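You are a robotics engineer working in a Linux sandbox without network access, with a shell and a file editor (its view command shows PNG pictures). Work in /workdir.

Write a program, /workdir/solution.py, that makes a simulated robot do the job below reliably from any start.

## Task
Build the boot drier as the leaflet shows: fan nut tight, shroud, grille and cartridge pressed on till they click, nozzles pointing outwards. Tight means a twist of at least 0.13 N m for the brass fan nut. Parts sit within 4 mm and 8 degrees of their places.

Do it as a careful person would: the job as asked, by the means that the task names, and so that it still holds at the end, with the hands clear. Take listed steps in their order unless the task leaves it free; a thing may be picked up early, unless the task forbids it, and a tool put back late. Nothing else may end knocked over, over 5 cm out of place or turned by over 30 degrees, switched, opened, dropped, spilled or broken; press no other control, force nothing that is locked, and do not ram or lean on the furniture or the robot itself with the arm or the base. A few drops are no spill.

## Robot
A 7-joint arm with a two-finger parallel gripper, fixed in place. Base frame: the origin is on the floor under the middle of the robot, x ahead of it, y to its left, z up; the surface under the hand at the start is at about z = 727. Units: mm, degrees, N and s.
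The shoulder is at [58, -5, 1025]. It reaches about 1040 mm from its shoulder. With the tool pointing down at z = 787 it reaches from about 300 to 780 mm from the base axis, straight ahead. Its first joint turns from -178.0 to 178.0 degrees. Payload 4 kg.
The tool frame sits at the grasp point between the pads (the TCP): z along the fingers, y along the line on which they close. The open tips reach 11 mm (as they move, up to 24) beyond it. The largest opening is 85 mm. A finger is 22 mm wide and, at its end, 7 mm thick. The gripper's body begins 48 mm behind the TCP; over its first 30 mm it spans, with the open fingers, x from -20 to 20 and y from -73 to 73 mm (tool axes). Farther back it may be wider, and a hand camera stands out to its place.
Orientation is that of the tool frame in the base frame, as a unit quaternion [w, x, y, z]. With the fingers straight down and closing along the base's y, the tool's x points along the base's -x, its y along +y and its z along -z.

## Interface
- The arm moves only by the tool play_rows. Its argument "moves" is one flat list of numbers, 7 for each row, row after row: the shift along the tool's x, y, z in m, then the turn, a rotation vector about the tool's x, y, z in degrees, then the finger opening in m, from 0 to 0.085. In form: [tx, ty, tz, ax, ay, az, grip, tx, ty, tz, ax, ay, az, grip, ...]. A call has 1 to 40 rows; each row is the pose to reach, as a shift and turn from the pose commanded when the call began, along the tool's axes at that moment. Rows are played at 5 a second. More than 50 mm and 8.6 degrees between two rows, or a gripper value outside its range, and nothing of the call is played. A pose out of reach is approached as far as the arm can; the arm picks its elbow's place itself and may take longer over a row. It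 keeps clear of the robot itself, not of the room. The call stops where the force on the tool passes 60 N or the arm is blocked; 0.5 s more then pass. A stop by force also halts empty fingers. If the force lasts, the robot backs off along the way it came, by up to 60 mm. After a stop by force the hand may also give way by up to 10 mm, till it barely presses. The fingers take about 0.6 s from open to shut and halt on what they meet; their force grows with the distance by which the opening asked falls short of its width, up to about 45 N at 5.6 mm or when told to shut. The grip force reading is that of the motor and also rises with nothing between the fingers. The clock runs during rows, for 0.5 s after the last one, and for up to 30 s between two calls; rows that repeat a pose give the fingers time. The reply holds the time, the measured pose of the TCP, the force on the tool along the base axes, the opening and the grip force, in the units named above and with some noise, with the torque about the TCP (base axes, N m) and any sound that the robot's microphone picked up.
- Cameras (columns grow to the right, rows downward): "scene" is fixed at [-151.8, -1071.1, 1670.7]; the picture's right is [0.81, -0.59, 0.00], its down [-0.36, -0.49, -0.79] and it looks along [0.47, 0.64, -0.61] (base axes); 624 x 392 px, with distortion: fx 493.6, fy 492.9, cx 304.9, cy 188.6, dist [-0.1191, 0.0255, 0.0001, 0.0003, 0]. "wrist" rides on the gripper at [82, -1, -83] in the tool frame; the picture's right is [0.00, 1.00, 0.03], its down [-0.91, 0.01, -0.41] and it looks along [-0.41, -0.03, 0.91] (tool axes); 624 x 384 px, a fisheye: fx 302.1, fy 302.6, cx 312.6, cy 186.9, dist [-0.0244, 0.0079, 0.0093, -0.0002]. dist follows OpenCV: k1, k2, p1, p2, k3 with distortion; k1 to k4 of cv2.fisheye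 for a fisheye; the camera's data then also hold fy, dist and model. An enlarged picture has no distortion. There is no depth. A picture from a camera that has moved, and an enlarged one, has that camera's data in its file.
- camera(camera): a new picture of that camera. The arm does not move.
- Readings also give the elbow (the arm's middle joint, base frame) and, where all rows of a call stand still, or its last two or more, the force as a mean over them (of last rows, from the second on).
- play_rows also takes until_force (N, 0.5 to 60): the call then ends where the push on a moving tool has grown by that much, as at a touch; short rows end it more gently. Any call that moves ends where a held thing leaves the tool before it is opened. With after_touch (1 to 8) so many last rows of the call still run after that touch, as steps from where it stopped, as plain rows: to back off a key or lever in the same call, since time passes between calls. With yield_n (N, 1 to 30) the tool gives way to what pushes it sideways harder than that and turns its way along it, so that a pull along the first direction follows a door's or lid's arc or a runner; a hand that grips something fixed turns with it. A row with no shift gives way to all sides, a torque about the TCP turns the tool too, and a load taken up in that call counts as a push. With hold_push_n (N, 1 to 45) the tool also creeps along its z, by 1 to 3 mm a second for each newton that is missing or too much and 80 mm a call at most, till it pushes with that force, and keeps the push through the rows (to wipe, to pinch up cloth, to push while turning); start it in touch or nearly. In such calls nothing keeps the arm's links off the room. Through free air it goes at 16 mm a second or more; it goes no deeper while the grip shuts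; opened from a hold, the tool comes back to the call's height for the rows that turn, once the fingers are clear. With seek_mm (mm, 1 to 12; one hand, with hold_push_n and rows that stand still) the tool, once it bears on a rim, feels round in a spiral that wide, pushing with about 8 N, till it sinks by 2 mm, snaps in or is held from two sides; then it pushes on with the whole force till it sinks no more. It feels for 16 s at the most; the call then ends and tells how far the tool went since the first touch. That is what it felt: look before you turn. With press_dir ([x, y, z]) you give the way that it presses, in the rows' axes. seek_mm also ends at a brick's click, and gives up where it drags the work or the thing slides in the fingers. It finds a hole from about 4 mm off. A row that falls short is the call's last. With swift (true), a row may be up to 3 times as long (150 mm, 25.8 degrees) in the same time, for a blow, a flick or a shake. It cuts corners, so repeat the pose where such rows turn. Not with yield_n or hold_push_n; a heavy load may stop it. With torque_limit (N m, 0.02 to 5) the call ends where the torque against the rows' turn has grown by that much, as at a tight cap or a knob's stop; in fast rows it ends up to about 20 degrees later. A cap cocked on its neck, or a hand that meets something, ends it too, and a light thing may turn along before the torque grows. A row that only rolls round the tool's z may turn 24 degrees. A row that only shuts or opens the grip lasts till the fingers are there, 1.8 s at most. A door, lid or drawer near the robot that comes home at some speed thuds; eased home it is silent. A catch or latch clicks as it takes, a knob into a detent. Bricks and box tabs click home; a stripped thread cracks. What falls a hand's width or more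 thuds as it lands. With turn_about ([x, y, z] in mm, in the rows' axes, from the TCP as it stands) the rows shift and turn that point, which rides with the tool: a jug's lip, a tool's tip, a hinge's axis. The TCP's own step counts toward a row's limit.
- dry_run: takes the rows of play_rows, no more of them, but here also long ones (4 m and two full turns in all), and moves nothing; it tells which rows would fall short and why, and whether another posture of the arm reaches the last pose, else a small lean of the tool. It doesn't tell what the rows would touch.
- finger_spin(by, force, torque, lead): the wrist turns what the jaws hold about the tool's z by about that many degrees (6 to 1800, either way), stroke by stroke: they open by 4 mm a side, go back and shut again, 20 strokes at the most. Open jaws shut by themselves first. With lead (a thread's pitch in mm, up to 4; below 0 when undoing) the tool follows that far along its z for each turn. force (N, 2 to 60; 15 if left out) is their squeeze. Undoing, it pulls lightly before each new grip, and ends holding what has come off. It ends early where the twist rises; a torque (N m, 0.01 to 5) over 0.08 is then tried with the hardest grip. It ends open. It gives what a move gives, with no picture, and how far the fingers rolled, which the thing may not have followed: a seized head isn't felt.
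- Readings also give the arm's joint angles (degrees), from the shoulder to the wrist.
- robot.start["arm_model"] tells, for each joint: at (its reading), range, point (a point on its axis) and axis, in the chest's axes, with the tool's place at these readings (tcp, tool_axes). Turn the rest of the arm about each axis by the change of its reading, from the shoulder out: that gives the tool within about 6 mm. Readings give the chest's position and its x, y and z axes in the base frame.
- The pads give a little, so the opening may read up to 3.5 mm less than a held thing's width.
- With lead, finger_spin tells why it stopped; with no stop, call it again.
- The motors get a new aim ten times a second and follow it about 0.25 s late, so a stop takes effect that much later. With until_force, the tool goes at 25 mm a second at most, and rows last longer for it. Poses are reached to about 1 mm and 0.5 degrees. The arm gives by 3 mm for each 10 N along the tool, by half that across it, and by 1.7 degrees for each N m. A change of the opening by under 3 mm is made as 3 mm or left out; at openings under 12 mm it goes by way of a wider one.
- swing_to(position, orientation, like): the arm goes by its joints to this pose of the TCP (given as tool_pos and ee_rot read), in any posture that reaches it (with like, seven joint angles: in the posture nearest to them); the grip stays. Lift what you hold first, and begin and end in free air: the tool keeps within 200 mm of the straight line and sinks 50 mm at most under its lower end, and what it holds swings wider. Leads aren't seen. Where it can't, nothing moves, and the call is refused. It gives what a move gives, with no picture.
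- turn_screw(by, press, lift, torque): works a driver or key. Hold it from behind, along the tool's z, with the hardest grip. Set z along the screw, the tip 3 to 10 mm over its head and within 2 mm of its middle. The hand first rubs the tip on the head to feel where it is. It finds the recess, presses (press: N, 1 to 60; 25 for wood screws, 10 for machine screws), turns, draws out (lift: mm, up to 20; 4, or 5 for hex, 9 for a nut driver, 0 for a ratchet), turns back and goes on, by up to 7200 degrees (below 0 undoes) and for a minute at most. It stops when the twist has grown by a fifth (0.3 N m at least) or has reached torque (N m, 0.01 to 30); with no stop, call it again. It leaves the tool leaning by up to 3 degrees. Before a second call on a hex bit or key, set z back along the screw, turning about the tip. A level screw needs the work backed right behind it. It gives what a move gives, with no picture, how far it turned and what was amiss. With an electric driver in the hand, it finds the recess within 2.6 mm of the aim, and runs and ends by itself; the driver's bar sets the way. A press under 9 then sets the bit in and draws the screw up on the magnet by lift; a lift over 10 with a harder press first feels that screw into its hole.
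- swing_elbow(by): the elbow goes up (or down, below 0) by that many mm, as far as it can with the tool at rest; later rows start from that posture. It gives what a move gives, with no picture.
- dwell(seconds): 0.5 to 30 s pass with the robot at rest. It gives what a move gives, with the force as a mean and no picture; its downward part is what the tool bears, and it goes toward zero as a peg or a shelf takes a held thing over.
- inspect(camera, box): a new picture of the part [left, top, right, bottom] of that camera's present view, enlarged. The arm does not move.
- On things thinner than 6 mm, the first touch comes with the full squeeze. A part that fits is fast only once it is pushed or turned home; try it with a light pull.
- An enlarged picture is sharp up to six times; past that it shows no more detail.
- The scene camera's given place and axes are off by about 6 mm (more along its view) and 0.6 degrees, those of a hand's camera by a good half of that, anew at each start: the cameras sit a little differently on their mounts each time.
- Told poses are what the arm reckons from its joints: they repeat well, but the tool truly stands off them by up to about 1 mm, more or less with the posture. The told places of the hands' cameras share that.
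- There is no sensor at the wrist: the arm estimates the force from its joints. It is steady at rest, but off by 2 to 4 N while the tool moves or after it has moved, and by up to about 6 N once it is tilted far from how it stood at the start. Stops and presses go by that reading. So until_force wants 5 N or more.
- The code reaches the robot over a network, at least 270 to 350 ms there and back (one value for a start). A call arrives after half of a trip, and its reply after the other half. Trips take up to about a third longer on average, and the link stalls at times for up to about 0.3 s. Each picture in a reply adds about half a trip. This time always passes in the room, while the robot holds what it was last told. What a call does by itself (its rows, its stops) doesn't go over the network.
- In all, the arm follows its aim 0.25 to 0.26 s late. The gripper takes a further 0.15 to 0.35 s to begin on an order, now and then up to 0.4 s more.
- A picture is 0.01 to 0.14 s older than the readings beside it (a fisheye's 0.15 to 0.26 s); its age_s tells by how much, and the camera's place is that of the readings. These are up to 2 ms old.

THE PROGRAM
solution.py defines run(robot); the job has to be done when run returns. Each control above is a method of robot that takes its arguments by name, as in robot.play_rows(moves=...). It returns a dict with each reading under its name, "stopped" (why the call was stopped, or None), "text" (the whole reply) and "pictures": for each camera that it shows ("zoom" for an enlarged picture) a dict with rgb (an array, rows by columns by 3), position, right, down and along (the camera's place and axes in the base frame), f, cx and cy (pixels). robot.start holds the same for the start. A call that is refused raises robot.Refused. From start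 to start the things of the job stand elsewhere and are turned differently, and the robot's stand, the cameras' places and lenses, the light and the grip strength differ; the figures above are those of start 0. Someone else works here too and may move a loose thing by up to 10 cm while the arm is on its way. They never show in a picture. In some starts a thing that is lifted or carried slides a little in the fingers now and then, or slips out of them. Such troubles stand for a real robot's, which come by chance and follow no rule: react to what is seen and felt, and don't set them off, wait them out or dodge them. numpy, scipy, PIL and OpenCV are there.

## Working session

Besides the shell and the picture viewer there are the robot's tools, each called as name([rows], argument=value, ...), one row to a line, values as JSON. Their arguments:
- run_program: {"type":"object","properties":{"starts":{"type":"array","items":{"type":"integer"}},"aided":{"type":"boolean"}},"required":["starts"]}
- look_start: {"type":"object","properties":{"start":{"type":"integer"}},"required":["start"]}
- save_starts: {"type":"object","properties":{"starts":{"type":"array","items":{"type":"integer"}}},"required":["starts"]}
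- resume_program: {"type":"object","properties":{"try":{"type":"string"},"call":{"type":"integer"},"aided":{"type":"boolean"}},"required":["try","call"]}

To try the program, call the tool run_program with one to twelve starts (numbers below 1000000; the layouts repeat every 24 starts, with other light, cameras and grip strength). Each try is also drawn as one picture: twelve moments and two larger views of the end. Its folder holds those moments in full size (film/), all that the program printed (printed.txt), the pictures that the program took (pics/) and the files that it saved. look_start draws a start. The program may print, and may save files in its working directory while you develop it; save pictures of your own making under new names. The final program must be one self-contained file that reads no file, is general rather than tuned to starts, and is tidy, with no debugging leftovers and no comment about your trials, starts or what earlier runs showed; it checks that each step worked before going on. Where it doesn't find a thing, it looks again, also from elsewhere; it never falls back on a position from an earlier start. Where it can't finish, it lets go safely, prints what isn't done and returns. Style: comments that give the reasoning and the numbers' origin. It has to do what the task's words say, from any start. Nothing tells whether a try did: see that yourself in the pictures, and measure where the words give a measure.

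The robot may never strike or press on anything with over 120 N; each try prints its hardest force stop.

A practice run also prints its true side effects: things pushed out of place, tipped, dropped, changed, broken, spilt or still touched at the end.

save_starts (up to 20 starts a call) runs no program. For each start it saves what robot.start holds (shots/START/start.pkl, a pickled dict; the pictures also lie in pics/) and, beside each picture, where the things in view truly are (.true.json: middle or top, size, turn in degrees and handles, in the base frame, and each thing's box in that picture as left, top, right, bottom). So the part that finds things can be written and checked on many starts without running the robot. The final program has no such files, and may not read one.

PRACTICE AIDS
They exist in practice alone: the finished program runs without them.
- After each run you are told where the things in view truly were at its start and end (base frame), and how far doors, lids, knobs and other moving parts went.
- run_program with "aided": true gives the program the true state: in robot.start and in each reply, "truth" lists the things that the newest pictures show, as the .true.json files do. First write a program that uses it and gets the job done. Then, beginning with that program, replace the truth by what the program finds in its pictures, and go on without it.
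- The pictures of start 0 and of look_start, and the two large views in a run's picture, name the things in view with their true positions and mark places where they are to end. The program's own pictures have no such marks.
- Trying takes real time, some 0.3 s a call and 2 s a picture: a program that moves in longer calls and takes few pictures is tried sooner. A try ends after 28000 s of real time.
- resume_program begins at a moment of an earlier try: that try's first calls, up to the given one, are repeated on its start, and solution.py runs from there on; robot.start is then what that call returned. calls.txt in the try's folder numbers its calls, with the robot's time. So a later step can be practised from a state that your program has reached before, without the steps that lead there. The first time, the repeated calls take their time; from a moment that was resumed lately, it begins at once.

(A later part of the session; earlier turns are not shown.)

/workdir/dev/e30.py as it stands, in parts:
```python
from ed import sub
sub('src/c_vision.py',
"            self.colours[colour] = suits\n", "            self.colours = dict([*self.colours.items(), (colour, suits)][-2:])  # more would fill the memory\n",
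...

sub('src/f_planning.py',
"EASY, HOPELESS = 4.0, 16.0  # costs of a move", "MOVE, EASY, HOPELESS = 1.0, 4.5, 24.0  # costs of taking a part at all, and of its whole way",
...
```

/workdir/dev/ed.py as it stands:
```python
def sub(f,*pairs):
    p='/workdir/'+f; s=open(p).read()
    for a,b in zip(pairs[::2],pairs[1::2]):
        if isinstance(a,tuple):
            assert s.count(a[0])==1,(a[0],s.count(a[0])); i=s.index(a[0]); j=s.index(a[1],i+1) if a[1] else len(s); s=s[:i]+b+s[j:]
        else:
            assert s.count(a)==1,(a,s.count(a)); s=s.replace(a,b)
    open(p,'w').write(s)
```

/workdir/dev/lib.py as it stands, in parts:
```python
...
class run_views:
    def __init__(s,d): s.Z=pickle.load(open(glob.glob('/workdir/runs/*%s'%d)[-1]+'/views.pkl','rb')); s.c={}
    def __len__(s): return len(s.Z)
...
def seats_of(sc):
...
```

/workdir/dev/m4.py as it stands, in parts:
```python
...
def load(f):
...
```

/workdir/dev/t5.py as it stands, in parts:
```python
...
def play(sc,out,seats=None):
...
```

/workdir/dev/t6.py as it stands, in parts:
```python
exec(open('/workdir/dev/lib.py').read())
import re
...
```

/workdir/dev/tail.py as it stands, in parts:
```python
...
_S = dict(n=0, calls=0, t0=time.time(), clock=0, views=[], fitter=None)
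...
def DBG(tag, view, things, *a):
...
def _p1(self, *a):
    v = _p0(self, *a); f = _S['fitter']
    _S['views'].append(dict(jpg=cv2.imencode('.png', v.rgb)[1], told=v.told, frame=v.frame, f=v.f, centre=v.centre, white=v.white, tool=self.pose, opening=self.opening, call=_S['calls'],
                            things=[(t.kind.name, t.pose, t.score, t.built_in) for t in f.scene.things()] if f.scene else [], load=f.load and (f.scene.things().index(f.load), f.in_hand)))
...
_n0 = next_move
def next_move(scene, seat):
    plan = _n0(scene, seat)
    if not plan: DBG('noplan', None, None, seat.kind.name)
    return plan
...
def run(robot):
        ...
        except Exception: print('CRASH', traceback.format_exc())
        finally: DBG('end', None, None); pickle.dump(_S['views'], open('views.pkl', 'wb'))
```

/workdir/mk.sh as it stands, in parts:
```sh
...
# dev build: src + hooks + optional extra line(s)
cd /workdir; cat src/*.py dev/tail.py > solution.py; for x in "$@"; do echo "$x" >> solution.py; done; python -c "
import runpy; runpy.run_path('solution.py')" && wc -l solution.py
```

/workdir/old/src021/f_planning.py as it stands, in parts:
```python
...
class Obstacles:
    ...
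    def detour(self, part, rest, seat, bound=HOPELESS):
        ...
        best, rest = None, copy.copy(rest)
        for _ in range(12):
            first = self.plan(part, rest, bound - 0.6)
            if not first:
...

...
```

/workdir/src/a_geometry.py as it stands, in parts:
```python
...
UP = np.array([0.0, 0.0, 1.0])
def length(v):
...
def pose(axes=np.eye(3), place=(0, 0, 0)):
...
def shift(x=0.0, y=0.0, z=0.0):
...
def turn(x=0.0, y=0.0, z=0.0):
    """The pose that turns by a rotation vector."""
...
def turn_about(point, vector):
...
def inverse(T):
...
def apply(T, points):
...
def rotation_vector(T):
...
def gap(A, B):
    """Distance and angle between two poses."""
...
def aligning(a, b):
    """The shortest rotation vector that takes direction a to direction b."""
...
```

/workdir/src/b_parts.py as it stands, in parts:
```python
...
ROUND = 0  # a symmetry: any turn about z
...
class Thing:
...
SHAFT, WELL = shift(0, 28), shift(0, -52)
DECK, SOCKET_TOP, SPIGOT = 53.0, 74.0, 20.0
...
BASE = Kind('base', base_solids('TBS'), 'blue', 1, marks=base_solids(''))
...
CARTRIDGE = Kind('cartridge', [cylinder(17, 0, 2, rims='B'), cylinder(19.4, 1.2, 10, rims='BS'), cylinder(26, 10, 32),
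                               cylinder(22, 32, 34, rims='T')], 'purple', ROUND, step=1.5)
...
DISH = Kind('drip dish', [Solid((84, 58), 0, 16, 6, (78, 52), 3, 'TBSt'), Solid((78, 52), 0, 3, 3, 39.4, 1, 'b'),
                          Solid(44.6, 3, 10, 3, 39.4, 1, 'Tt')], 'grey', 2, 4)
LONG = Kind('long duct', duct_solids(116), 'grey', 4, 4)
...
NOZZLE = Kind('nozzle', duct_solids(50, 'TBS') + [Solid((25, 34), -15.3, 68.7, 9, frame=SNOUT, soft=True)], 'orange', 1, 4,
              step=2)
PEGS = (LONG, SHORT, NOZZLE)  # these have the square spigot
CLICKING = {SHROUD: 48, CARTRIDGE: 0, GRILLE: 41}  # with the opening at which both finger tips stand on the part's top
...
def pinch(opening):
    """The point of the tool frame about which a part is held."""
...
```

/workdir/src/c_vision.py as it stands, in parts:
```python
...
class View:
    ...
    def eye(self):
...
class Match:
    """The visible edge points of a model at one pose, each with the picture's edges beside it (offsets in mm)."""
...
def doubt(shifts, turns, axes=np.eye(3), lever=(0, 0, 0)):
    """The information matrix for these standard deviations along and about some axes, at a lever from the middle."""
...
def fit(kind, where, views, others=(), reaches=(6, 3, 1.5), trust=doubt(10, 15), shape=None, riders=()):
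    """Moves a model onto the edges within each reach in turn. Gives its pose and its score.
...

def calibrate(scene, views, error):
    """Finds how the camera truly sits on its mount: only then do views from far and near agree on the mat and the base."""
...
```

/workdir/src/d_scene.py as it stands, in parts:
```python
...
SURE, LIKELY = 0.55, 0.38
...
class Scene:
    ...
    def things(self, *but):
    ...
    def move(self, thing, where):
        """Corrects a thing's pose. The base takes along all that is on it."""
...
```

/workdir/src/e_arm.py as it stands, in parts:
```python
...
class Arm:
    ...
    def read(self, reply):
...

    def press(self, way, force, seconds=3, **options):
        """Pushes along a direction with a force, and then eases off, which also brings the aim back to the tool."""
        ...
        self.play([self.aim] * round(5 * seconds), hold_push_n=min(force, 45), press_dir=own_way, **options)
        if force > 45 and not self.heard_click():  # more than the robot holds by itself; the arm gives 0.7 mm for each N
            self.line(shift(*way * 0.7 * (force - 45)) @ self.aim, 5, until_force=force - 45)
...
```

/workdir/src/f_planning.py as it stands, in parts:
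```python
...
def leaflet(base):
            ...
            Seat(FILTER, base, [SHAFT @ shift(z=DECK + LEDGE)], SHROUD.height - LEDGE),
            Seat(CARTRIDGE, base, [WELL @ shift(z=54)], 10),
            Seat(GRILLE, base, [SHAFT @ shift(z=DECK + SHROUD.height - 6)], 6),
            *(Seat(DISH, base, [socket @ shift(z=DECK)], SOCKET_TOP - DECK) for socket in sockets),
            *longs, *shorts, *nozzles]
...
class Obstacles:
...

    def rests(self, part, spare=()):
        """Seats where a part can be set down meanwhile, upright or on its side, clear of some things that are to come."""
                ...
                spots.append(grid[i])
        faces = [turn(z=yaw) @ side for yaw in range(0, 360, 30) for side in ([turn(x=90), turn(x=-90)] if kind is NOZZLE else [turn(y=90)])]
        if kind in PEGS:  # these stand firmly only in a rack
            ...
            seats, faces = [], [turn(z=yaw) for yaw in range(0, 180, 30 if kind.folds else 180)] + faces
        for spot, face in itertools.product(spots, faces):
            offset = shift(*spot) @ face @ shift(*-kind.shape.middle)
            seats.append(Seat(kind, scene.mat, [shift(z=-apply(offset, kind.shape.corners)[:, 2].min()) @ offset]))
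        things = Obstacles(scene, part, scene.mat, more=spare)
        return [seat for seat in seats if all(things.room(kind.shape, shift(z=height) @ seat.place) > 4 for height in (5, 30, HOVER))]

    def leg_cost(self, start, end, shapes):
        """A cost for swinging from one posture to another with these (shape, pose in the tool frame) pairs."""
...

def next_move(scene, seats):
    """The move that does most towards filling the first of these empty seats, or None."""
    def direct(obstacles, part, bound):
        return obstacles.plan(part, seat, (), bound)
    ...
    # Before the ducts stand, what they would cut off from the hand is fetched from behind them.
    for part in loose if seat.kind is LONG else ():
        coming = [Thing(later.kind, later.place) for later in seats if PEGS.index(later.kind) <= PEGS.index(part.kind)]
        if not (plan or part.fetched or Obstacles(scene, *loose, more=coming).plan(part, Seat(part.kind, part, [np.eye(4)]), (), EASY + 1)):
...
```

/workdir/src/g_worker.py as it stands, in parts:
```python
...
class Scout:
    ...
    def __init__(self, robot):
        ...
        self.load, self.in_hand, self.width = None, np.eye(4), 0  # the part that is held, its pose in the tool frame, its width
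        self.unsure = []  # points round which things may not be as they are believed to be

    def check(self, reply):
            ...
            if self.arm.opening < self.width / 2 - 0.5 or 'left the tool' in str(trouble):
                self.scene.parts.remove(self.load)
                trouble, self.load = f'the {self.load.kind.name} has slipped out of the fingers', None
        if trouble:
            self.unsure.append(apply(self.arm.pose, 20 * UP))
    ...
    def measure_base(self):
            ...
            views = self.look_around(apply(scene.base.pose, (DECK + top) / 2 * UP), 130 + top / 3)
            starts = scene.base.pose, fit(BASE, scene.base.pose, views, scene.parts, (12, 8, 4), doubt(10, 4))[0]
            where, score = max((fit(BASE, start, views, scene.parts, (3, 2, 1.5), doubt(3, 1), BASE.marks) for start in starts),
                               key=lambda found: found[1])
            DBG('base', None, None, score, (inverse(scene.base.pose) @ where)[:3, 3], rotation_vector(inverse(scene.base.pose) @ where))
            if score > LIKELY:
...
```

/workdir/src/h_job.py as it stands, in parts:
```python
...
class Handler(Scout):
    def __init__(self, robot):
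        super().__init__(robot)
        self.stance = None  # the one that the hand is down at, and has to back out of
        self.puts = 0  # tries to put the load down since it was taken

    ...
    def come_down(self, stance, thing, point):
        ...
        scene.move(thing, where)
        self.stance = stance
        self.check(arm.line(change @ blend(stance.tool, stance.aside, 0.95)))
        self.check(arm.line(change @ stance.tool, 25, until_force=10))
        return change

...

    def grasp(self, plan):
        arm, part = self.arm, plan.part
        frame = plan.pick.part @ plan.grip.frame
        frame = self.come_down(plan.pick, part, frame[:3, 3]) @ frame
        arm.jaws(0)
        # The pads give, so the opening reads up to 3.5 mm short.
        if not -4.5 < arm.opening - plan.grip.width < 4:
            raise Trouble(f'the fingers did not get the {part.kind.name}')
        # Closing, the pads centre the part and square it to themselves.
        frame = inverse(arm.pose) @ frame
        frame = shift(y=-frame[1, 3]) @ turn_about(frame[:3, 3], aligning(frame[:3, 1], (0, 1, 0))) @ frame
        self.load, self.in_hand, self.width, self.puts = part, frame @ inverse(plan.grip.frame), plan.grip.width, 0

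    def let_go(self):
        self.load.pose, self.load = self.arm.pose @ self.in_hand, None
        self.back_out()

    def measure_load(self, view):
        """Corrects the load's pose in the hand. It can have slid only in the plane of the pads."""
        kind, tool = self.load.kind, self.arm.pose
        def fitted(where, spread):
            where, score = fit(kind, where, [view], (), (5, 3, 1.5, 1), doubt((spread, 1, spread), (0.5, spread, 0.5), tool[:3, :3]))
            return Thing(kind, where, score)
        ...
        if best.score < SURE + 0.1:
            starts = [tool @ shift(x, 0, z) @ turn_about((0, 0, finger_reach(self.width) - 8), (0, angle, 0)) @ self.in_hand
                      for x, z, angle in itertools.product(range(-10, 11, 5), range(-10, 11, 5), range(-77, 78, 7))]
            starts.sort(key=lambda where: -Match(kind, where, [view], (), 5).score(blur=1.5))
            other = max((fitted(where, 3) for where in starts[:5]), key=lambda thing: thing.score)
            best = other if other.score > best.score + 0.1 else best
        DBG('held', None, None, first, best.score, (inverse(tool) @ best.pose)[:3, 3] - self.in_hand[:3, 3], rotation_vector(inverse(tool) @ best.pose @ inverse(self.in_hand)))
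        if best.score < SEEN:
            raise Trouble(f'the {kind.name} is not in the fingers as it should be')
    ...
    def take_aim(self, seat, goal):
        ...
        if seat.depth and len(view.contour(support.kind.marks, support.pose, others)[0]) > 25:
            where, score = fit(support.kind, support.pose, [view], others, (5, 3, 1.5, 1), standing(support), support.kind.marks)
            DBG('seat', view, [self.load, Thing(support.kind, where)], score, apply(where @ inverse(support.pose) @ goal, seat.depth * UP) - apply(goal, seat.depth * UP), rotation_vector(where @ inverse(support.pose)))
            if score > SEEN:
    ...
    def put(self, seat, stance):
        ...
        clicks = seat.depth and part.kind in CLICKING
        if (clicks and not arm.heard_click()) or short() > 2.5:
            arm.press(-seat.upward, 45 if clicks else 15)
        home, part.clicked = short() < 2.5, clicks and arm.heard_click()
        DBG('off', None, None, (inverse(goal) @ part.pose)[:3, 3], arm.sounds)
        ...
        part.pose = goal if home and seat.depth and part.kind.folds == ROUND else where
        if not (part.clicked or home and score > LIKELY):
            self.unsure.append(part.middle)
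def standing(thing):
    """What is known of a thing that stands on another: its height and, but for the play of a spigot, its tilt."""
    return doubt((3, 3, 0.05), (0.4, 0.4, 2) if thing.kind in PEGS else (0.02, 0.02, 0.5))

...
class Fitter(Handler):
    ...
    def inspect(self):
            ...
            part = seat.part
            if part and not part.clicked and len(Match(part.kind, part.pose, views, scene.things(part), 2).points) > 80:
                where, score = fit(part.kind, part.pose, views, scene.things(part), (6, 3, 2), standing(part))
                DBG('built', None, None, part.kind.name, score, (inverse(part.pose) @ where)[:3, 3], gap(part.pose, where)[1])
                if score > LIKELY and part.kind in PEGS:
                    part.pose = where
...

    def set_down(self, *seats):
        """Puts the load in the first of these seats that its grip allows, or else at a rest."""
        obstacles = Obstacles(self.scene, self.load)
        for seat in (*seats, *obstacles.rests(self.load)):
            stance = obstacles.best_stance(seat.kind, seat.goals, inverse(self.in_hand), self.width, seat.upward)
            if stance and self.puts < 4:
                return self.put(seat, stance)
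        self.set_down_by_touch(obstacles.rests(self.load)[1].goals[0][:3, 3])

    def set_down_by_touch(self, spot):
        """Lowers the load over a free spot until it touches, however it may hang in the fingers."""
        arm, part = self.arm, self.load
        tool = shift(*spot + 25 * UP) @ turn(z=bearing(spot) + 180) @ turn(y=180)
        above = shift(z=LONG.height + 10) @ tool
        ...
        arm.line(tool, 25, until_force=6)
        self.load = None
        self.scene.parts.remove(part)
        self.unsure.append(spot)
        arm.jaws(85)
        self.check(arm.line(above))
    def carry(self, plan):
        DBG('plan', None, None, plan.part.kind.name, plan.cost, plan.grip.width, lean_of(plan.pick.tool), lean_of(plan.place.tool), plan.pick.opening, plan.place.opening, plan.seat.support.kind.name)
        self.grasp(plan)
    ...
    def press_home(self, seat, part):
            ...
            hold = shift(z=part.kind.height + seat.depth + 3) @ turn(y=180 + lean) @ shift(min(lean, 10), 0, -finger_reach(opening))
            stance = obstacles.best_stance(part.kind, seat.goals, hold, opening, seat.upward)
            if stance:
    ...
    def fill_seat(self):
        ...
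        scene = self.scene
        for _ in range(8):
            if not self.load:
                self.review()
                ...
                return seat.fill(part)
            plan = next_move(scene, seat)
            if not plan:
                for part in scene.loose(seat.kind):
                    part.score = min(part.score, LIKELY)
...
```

```bash
cd /workdir/dev && cat > e31.py <<'EOF'
from ed import sub
sub('src/f_planning.py',
"    for part in loose if seat.kind is LONG else ():\n", "    for part in [part for part in loose if part.kind in PEGS and seat.kind is LONG]:\n")

sub('src/e_arm.py',
("    def press(", "        if force > 45"), '''    def press(self, way, force, seconds=3, wriggle=0, about=UP, **options):
        """Pushes along a direction with a force, and then eases off, which also brings the aim back to the tool.

        Meanwhile it can turn to and fro by `wriggle` degrees about a point, which frees a part that jams.
        """
        own_way, angles = (way @ self.aim[:3, :3]).round(4).tolist(), wriggle * np.sin(np.linspace(0, 2 * np.pi, 5 * seconds))
        self.play([turn_about(about, angle * way) @ self.aim for angle in angles], hold_push_n=min(force, 45), press_dir=own_way, **options)
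''')

sub('src/g_worker.py',
"                self.scene.parts.remove(self.load)\n", '''                self.scene.parts.remove(self.load)
                self.scene.lost += [Thing(self.load.kind, self.stance.part)] if self.stance else []
''',
"        self.unsure = []  # points", "        self.stance = None  # the one that the hand is down at, and has to back out of\n        self.unsure = []  # points",
("            starts = scene.base.pose, fit(", "            DBG('base'"), '''            # The more is built in, the less shows of the base itself; but all except the ducts sit on it with hardly any play.
            firm = [part for part in scene.parts if part.built_in and part.kind not in PEGS]
            riders, others = [(part.kind, inverse(scene.base.pose) @ part.pose) for part in firm], set(scene.parts) - set(firm)
            starts = scene.base.pose, fit(BASE, scene.base.pose, views, others, (14, 10, 7, 4), doubt(10, 4), None, riders)[0]
            where, score = best_fit(BASE, starts, views, others, (3, 2, 1.5), doubt(3, 1), BASE.marks, riders)
''')

sub('src/c_vision.py', "def calibrate(", '''def best_fit(kind, starts, *details):
    return max((fit(kind, start, *details) for start in starts), key=lambda found: found[1])


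def calibrate(''')

sub('src/h_job.py',
"        self.stance = None  # the one that the hand is down at, and has to back out of\n", "",
'''                self.stance = stance
                self.let_go()
''','''                self.stance = stance
                self.work_home()
                self.let_go()
''',
("    def grasp(", "    def let_go"), '''    def grasp(self, plan):
        arm, part, width = self.arm, plan.part, plan.hold.width
        held = self.come_down(plan.pick, part, apply(plan.pick.tool, pinch(width))) @ plan.pick.tool
        arm.jaws(0)
        # The pads give, so the opening reads up to 3.5 mm short; and a part that is taken askew may square itself.
        if not 0.8 * width - 3.5 < arm.opening < width + 4:
            raise Trouble(f'the fingers did not get the {part.kind.name}')
        # Closing, the pads centre the part and make up for the hand's own small tilt.
        held = inverse(arm.pose) @ held
        held = shift(y=-apply(held, pinch(width))[1]) @ turn_about(pinch(width), aligning(held[:3, 1], (0, 1, 0))) @ held
        self.load, self.in_hand, self.width, self.puts = part, held @ inverse(plan.hold.tool), width, 0

    def work_home(self):
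        """Pushes the load on along its axis, turning it to and fro as far as its shape lets it."""
        where = self.arm.pose @ self.in_hand
        if where[2, 2] > 0.95 and self.load.kind not in CLICKING:
            self.arm.press(-where[:3, 2], 15, 4, 12 if self.load.kind.folds == ROUND else 1.5, where[:3, 3])

''',
"doubt((spread, 1, spread), (0.5, spread, 0.5), tool[:3, :3]))", "doubt((spread, 1, spread), spread * np.array([0.5, 1, 0.5]), tool[:3, :3]))",
("            starts = [tool @ shift(x, 0, z)", "            starts.sort"), '''            slides = [((x, 0, z), (0, angle, 0)) for x, z, angle in itertools.product(*[range(-10, 11, 5)] * 2, range(-77, 78, 7))]
            slides += [((0, 0, 0), (skew, 0, 0)) for skew in range(-24, 25, 4)]
            starts = [tool @ shift(*way) @ turn_about(pinch(self.width), angles) @ self.in_hand for way, angles in slides]
''',
'It can have slid only in the plane of the pads."""', 'It can have slid in the plane of the pads, or squared itself to them."""',
'''            where, score = fit(support.kind, support.pose, [view], others, (5, 3, 1.5, 1), standing(support), support.kind.marks)
''','''            for reaches in ((5, 3, 1.5, 1), (12, 8, 5, 3, 1.5, 1))[:1 if self.stance else 2]:
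                where, score = fit(support.kind, support.pose, [view], others, reaches, standing(support), support.kind.marks)
                if score > LIKELY:
                    break
''',
'''        if (clicks and not arm.heard_click()) or short() > 2.5:
            arm.press(-seat.upward, 45 if clicks else 15)
''','''        if clicks and not arm.heard_click():
            arm.press(-seat.upward, 45)
        for _ in range(2):
            if seat.depth and short() > 2:
                self.work_home()
''',
"        if not (part.clicked or home and score > LIKELY):", "        if seat.support is scene.mat or not (part.clicked or home and score > LIKELY):",
("    return doubt((3, 3, 0.05), (0.4", "\n\n# ----"), '''    if thing.kind not in PEGS:
        return doubt((3, 3, 0.05), (0.02, 0.02, 0.5))
    tilt = 2.5 if thing.kind is NOZZLE else 0.8  # the snout weighs a nozzle down to one side
    return doubt((2, 2, 0.05), (tilt, tilt, 2), lever=apply(thing.pose, SPIGOT / 2 * UP) - thing.middle)
''',
'''            if part and not part.clicked and len(Match(part.kind, part.pose, views, scene.things(part), 2).points) > 80:
                where, score = fit(part.kind, part.pose, views, scene.things(part), (6, 3, 2), standing(part))
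''','''            if part and not part.clicked and len(Match(part.kind, part.pose, views, scene.things(part), 2).points) > 80:
                starts = part.pose, seat.place
                where, score = best_fit(part.kind, starts, views, scene.things(part), (9, 6, 3, 2), standing(part) / 4)
''',
("    def set_down(self", "    def set_down_by"), '''    def set_down(self, *seats):
        """Takes the load towards the first of these seats that it can get to, or else to a rest."""
        obstacles, held = Obstacles(self.scene, self.load), Hold(0, inverse(self.in_hand), self.width)
        rests = obstacles.rests(self.load)
        for seat in (*seats, None) if self.puts < 4 else ():
            plan = obstacles.plan(self.load, seat, rests, held=held)
            if plan:
                return self.put(plan.seat, plan.place)
        self.set_down_by_touch(apply(self.scene.mat.pose, obstacles.spots(self.load)[0]))

''',
"plan.cost, plan.grip.width,", "plan.cost, plan.hold.width,",
"obstacles.best_stance(part.kind, seat.goals, hold, opening, seat.upward)", "obstacles.best_stance(part.kind, seat.goals, Hold(0, hold, opening), seat.upward)",
"            plan = next_move(scene, seat)\n            if not plan:\n                for", "            plan = next_move(scene, self.empty_seats())\n            if not plan:\n                for",
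"                plan = next_move(scene, seat)\n", "                plan = next_move(scene, self.empty_seats())\n",
"        for _ in range(8):\n            if not self.load:", "        for _ in range(12):\n            if not self.load:")

sub('src/f_planning.py',
("    def rests(", "        faces = ["), '''    def spots(self, part, spare=()):
        """Three roomy and handy points of the mat, the best first, clear also of some things that are to come."""
        grid = np.array(list(itertools.product(range(-390, 391, 30), range(-120, 121, 30), [0])))
        points = apply(self.scene.mat.pose, grid)
        taken = np.vstack([self.points, *(thing.skin for thing in spare)])
        room = spatial.cKDTree(taken[self.scene.height(taken) < LONG.height + AMPLE, :2]).query(points[:, :2])[0]
        costs = ([self.remoteness(shift(*point)) for point in points] + length(points - part.middle) / 500
                 - np.minimum(room, 110) / 25 + 100 * (room < part.kind.shape.radius + 8))
        spots = []
        for i in np.argsort(costs):
            if len(spots) < 3 and all(length(grid[i] - spot) > 80 for spot in spots):
                spots.append(grid[i])
        return spots

    def rests(self, part, spare=()):
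        """Seats where a part can be set down meanwhile, upright or on its side, clear of some things that are to come."""
        scene, kind = self.scene, part.kind
''',
"itertools.product(spots, faces):", "itertools.product(self.spots(part, spare), faces):",
("        things = Obstacles(scene, part, scene.mat, more=spare)", "    def leg_cost"), '''        things = Obstacles(scene, part, more=spare)
        return [seat for seat in seats
                if all(things.room(kind.shape, shift(z=seat.depth + height) @ seat.place) > 4 for height in (5, 25, 45))]

''')
sub('dev/tail.py', "def next_move(scene, seat):\n    plan = _n0(scene, seat)\n    if not plan: DBG('noplan', None, None, seat.kind.name)", "def next_move(scene, seats):\n    plan = _n0(scene, seats)\n    if not plan: DBG('noplan', None, None, seats[0].kind.name)",
"    _S['views'].append(dict(jpg", "    _S['views'].append(0)\n    with open('views.pkl', 'ab') as out: pickle.dump(dict(jpg",
"f.in_hand)))\n", "f.in_hand)), out)\n",
"; pickle.dump(_S['views'], open('views.pkl', 'wb'))", "",
"DBG('end', None, None)", "DBG('end', None, None, __import__('resource').getrusage(0).ru_maxrss // 1024, 'MB')")
sub('dev/lib.py', "s.Z=pickle.load(open(glob.glob('/workdir/runs/*%s'%d)[-1]+'/views.pkl','rb')); s.c={}", """
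        f=open(glob.glob('/workdir/runs/*%s'%d)[-1]+'/views.pkl','rb'); s.Z=[]; s.c={}
        while f.peek(1): z=pickle.load(f); s.Z+=z if isinstance(z,list) else [z]""")
EOF
python e31.py && cat > t24.py <<'EOF'
from lib import *
for run,calls in (('021_start98',(1045,1056)),('021_start101',(1193,)),('021_start102',(1115,)),('021_start100',(749,)),('021_start104',(1585,))):
    import re
    B=[int(x) for x in re.findall(r'#(\d+) \S+ base ',open('/workdir/runs/%s/out.txt'%run).read())]
    V=run_views(run)
    first=None
    for c in calls:
        c=min(B,key=lambda b:abs(b-c)); i=[k for k,z in enumerate(V.Z) if z['call']<=c][-3:]; views=[V[k] for k in i]; T=first=first or views[0].things
        sc=Scene(*T[:2]); sc.parts=T[2:]
        firm = [p for p in sc.parts if p.built_in and p.kind not in PEGS]
        riders, others = [(p.kind, inverse(sc.base.pose) @ p.pose) for p in firm], set(sc.parts) - set(firm)
        t=time.time()
        for off in (np.eye(4),shift(8,-6,0)@turn(z=2)):
            p0=sc.base.pose@off
            starts = p0, fit(BASE, p0, views, others, (14, 10, 7, 4), doubt(10, 4), None, riders)[0]
            where, score = best_fit(BASE, starts, views, others, (3, 2, 1.5), doubt(3, 1), BASE.marks, riders)
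            print(run,c,round(score,2),(inverse(sc.base.pose)@where)[:3,3],rotation_vector(inverse(sc.base.pose)@where),'%.0fs'%(time.time()-t))
        seats=seats_of(sc); sc.move(sc.base,where); o=''
        for s in seats:
            p=s.part
            if p and len(Match(p.kind, p.pose, views, sc.things(p), 2).points) > 80:
                w,score=best_fit(p.kind,(p.pose,s.place),views,sc.things(p),(9,6,3,2),standing(p)/4); o+='%s %.2f %.1f/%.1f|'%(p.kind.name[:3],score,*gap(s.place,w))
                if p.kind in PEGS and score>LIKELY: p.pose=w
        print('    ',o)
EOF
OMP_NUM_THREADS=1 python t24.py; (OMP_NUM_THREADS=1 nohup python t5.py $(seq 124 147) 24 25 27 29 31 32 34 46 > t5.out 2>&1 &)
```

```text
021_start98 1045 0.65 [0.27 0.36 0.2 ] [ 0.18 -0.05  0.03] 2s
021_start98 1045 0.65 [0.27 0.36 0.21] [ 0.18 -0.05  0.03] 4s
     shr 0.49 0.4/0.0|car 0.73 0.3/0.0|gri 0.82 0.1/0.0|dri 0.62 0.5/0.2|dri 0.69 0.5/0.1|dri 0.70 1.0/0.3|dri 0.70 0.6/0.1|lon 0.77 0.3/1.1|lon 0.83 0.2/1.2|lon 0.70 0.1/0.9|lon 0.75 0.4/1.1|sho 0.71 0.2/0.5|sho 0.60 0.2/0.3|noz 0.75 0.3/1.0|noz 0.73 0.2/1.3|noz 0.70 0.2/1.0|noz 0.72 0.3/1.4|
021_start98 1056 0.65 [-0.01  0.23 -0.21] [ 0.01 -0.   -0.01] 2s
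021_start98 1056 0.65 [-0.01  0.23 -0.21] [ 0.01 -0.   -0.01] 4s
     shr 0.53 0.2/0.0|car 0.72 0.3/0.0|gri 0.82 0.0/0.0|dri 0.65 0.6/0.2|dri 0.69 0.6/0.0|dri 0.69 1.0/0.3|dri 0.70 0.6/0.1|lon 0.77 0.2/1.4|lon 0.83 0.2/1.1|lon 0.66 0.2/0.3|lon 0.72 0.4/1.0|sho 0.63 0.3/0.6|sho 0.60 0.7/0.5|noz 0.65 0.3/1.4|noz 0.67 0.2/1.3|noz 0.62 0.3/0.7|noz 0.68 0.5/1.5|
021_start101 1193 0.64 [-1.1   0.43 -0.34] [ 0.27  0.09 -1.57] 1s
021_start101 1193 0.64 [-1.1   0.43 -0.34] [ 0.27  0.09 -1.57] 3s
     shr 0.54 0.2/0.0|car 0.56 0.6/0.0|gri 0.85 0.1/0.0|dri 0.62 0.6/0.1|dri 0.68 0.3/0.0|dri 0.74 0.6/0.3|dri 0.72 0.7/0.3|lon 0.75 0.4/0.7|lon 0.75 0.3/1.1|lon 0.64 0.7/1.2|lon 0.58 1.3/1.4|sho 0.48 0.3/0.7|sho 0.37 2.6/1.3|noz 0.58 0.5/1.0|noz 0.64 1.1/1.2|noz 0.68 0.4/1.3|noz 0.56 3.5/2.3|
021_start102 1104 0.61 [-2.97  1.72 -0.26] [ 0.18 -0.12  0.57] 2s
021_start102 1104 0.61 [-2.97  1.72 -0.26] [ 0.18 -0.12  0.57] 4s
     shr 0.18 0.4/0.0|car 0.55 0.4/0.0|gri 0.79 0.0/0.0|dri 0.61 0.1/0.1|dri 0.62 0.3/0.4|dri 0.69 0.6/0.2|dri 0.68 0.5/0.1|lon 0.52 0.9/3.4|lon 0.72 0.4/1.0|lon 0.55 0.9/2.9|lon 0.65 0.2/3.1|sho 0.71 0.6/4.4|sho 0.63 0.6/2.1|noz 0.64 0.2/1.5|
021_start100 749 0.64 [ 3.63  6.61 -0.18] [ 0.02  0.08 -0.76] 2s
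021_start100 749 0.64 [ 3.63  6.61 -0.18] [ 0.02  0.08 -0.76] 3s
     shr 0.44 0.2/0.0|car 0.65 0.1/0.0|gri 0.78 0.1/0.0|dri 0.68 0.1/0.2|dri 0.73 0.7/0.1|dri 0.75 0.7/0.4|dri 0.74 0.4/0.1|lon 0.73 0.6/1.4|lon 0.88 0.2/0.2|lon 0.64 0.3/0.3|lon 0.80 0.3/0.2|sho 0.71 0.4/1.7|sho 0.63 0.4/0.6|
021_start104 1585 0.52 [ 0.2  -0.89 -0.54] [-0.07  0.02  0.15] 2s
021_start104 1585 0.52 [ 0.2  -0.89 -0.54] [-0.07  0.02  0.15] 3s
     shr 0.29 0.5/0.0|car 0.43 0.3/0.0|gri 0.69 0.1/0.0|dri 0.49 0.3/0.7|dri 0.58 0.1/0.3|dri 0.59 0.4/0.0|dri 0.62 0.6/0.1|lon 0.62 0.5/0.8|lon 0.75 0.4/0.2|lon 0.63 0.9/1.3|lon 0.58 0.3/1.8|sho 0.67 0.2/0.3|sho 0.51 0.4/0.4|noz 0.67 0.6/0.9|noz 0.49 0.4/0.7|noz 0.68 0.5/2.2|noz 0.50 0.2/1.8|
```

```bash
cd /workdir/dev && cat > e32.py <<'EOF'
from ed import sub
sub('src/f_planning.py', '''            Seat(CARTRIDGE, base, [WELL @ shift(z=54)], 10),
''','', "            *(Seat(DISH,", "            Seat(CARTRIDGE, base, [WELL @ shift(z=54)], 10),\n            *(Seat(DISH,")
sub('src/h_job.py',
("        tool = shift(*spot + 25 * UP)", "        self.load = None\n        self.scene.parts.remove(part)"), '''        above = shift(*spot + (LONG.height + 35) * UP) @ turn(z=bearing(spot) + 180) @ turn(y=180)
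        self.travel(above, min(postures(above), key=awkwardness))  # if there is no way, right here will have to do
        above = arm.aim
        arm.line(shift(z=spot[2] + 25 - above[2, 3]) @ above, 25, until_force=6)
''', "        self.unsure.append(spot)\n", "        self.unsure.append(arm.pose[:3, 3])\n")
EOF
python e32.py; ls ../shots | tr '\n' ' '; python - <<'EOF'
import json,glob
f=sorted(glob.glob('/workdir/shots/3/pics/*'))
print(f); 
for g in f:
    if 'true' in g: print([t.get('name') for t in (lambda j: j if isinstance(j,list) else j.get('things',j))(json.load(open(g)))][:20])
EOF
cat t5.out
```

```text
0 1 10 11 12 13 14 15 16 17 18 19 2 20 21 22 23 3 4 5 6 7 8 9 ['/workdir/shots/3/pics/000_scene.json', '/workdir/shots/3/pics/000_scene.png', '/workdir/shots/3/pics/000_scene.true.json', '/workdir/shots/3/pics/000_wrist.json', '/workdir/shots/3/pics/000_wrist.png', '/workdir/shots/3/pics/000_wrist.true.json']
['boot drier base', 'grey drip dish', 'long white duct', 'short yellow duct', 'orange nozzle', 'grey drip dish', 'long white duct', 'short yellow duct', 'orange nozzle', 'grey drip dish', 'long white duct', 'orange nozzle', 'grey drip dish', 'long white duct', 'orange nozzle', 'black fan rotor']
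['boot drier base', 'grey drip dish', 'long white duct', 'short yellow duct', 'orange nozzle', 'grey drip dish', 'long white duct', 'short yellow duct', 'orange nozzle', 'grey drip dish', 'long white duct', 'orange nozzle', 'grey drip dish', 'long white duct', 'orange nozzle', 'black fan rotor']
```

```bash
cd /workdir; cat dev/t5.out | cut -c1-220 | tail -80; ps aux | grep python | head; wc -l src/*.py
```

```text
{'fan rot': (148, 504), 'fan nut': (322, 1168), 'shroud': (366, 708), 'filter': (123, 332), 'cartrid': (384, 1504), 'grille': (186, 624), 'drip di': (522, 726), 'long du': (250, 710), 'short d': (425, 742), 'nozzle': (18
124 rot:? car:? dri:3.7/0/0 lon:3.9/51/37 sho:3.7/14/75 noz:6.0/32/60 noz:6.0/32/60> noz:6.8/25/67> | 20 moves 17s
125 car:4.6/10/79 gri:(noz)1.8/12/15> dri:6.9/23/18 dri:5.5/7/3 noz:5.4/53/48 noz:4.7/23/63 noz:5.0/23/63 | 21 moves 32s
126 car:6.4/15/0>3.8/22/68 noz:6.9/23/68> noz:9.5/23/22>6.8/23/68> | 24 moves 18s
127 nut:3.4/30/30 car:? gri:4.6/52/52 dri:5.5/1/0 noz:4.1/27/30 noz:6.0/60/60 noz:5.8/31/60> noz:9.6/44/53>6.3/30/60> | 22 moves 20s
128 car:8.3/15/75> gri:3.8/45/45 lon:(noz)4.8/37/37> noz:5.2/53/52 noz:5.0/29/60 noz:6.5/23/68> noz:6.2/15/75> | 24 moves 23s
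agent     7529  0.0  0.0   4320  2628 ?        S    19:20   0:00 grep python
   238 src/a_geometry.py
   139 src/b_parts.py
   386 src/c_vision.py
   279 src/d_scene.py
   178 src/e_arm.py
   433 src/f_planning.py
   170 src/g_worker.py
   377 src/h_job.py
  2200 total
```

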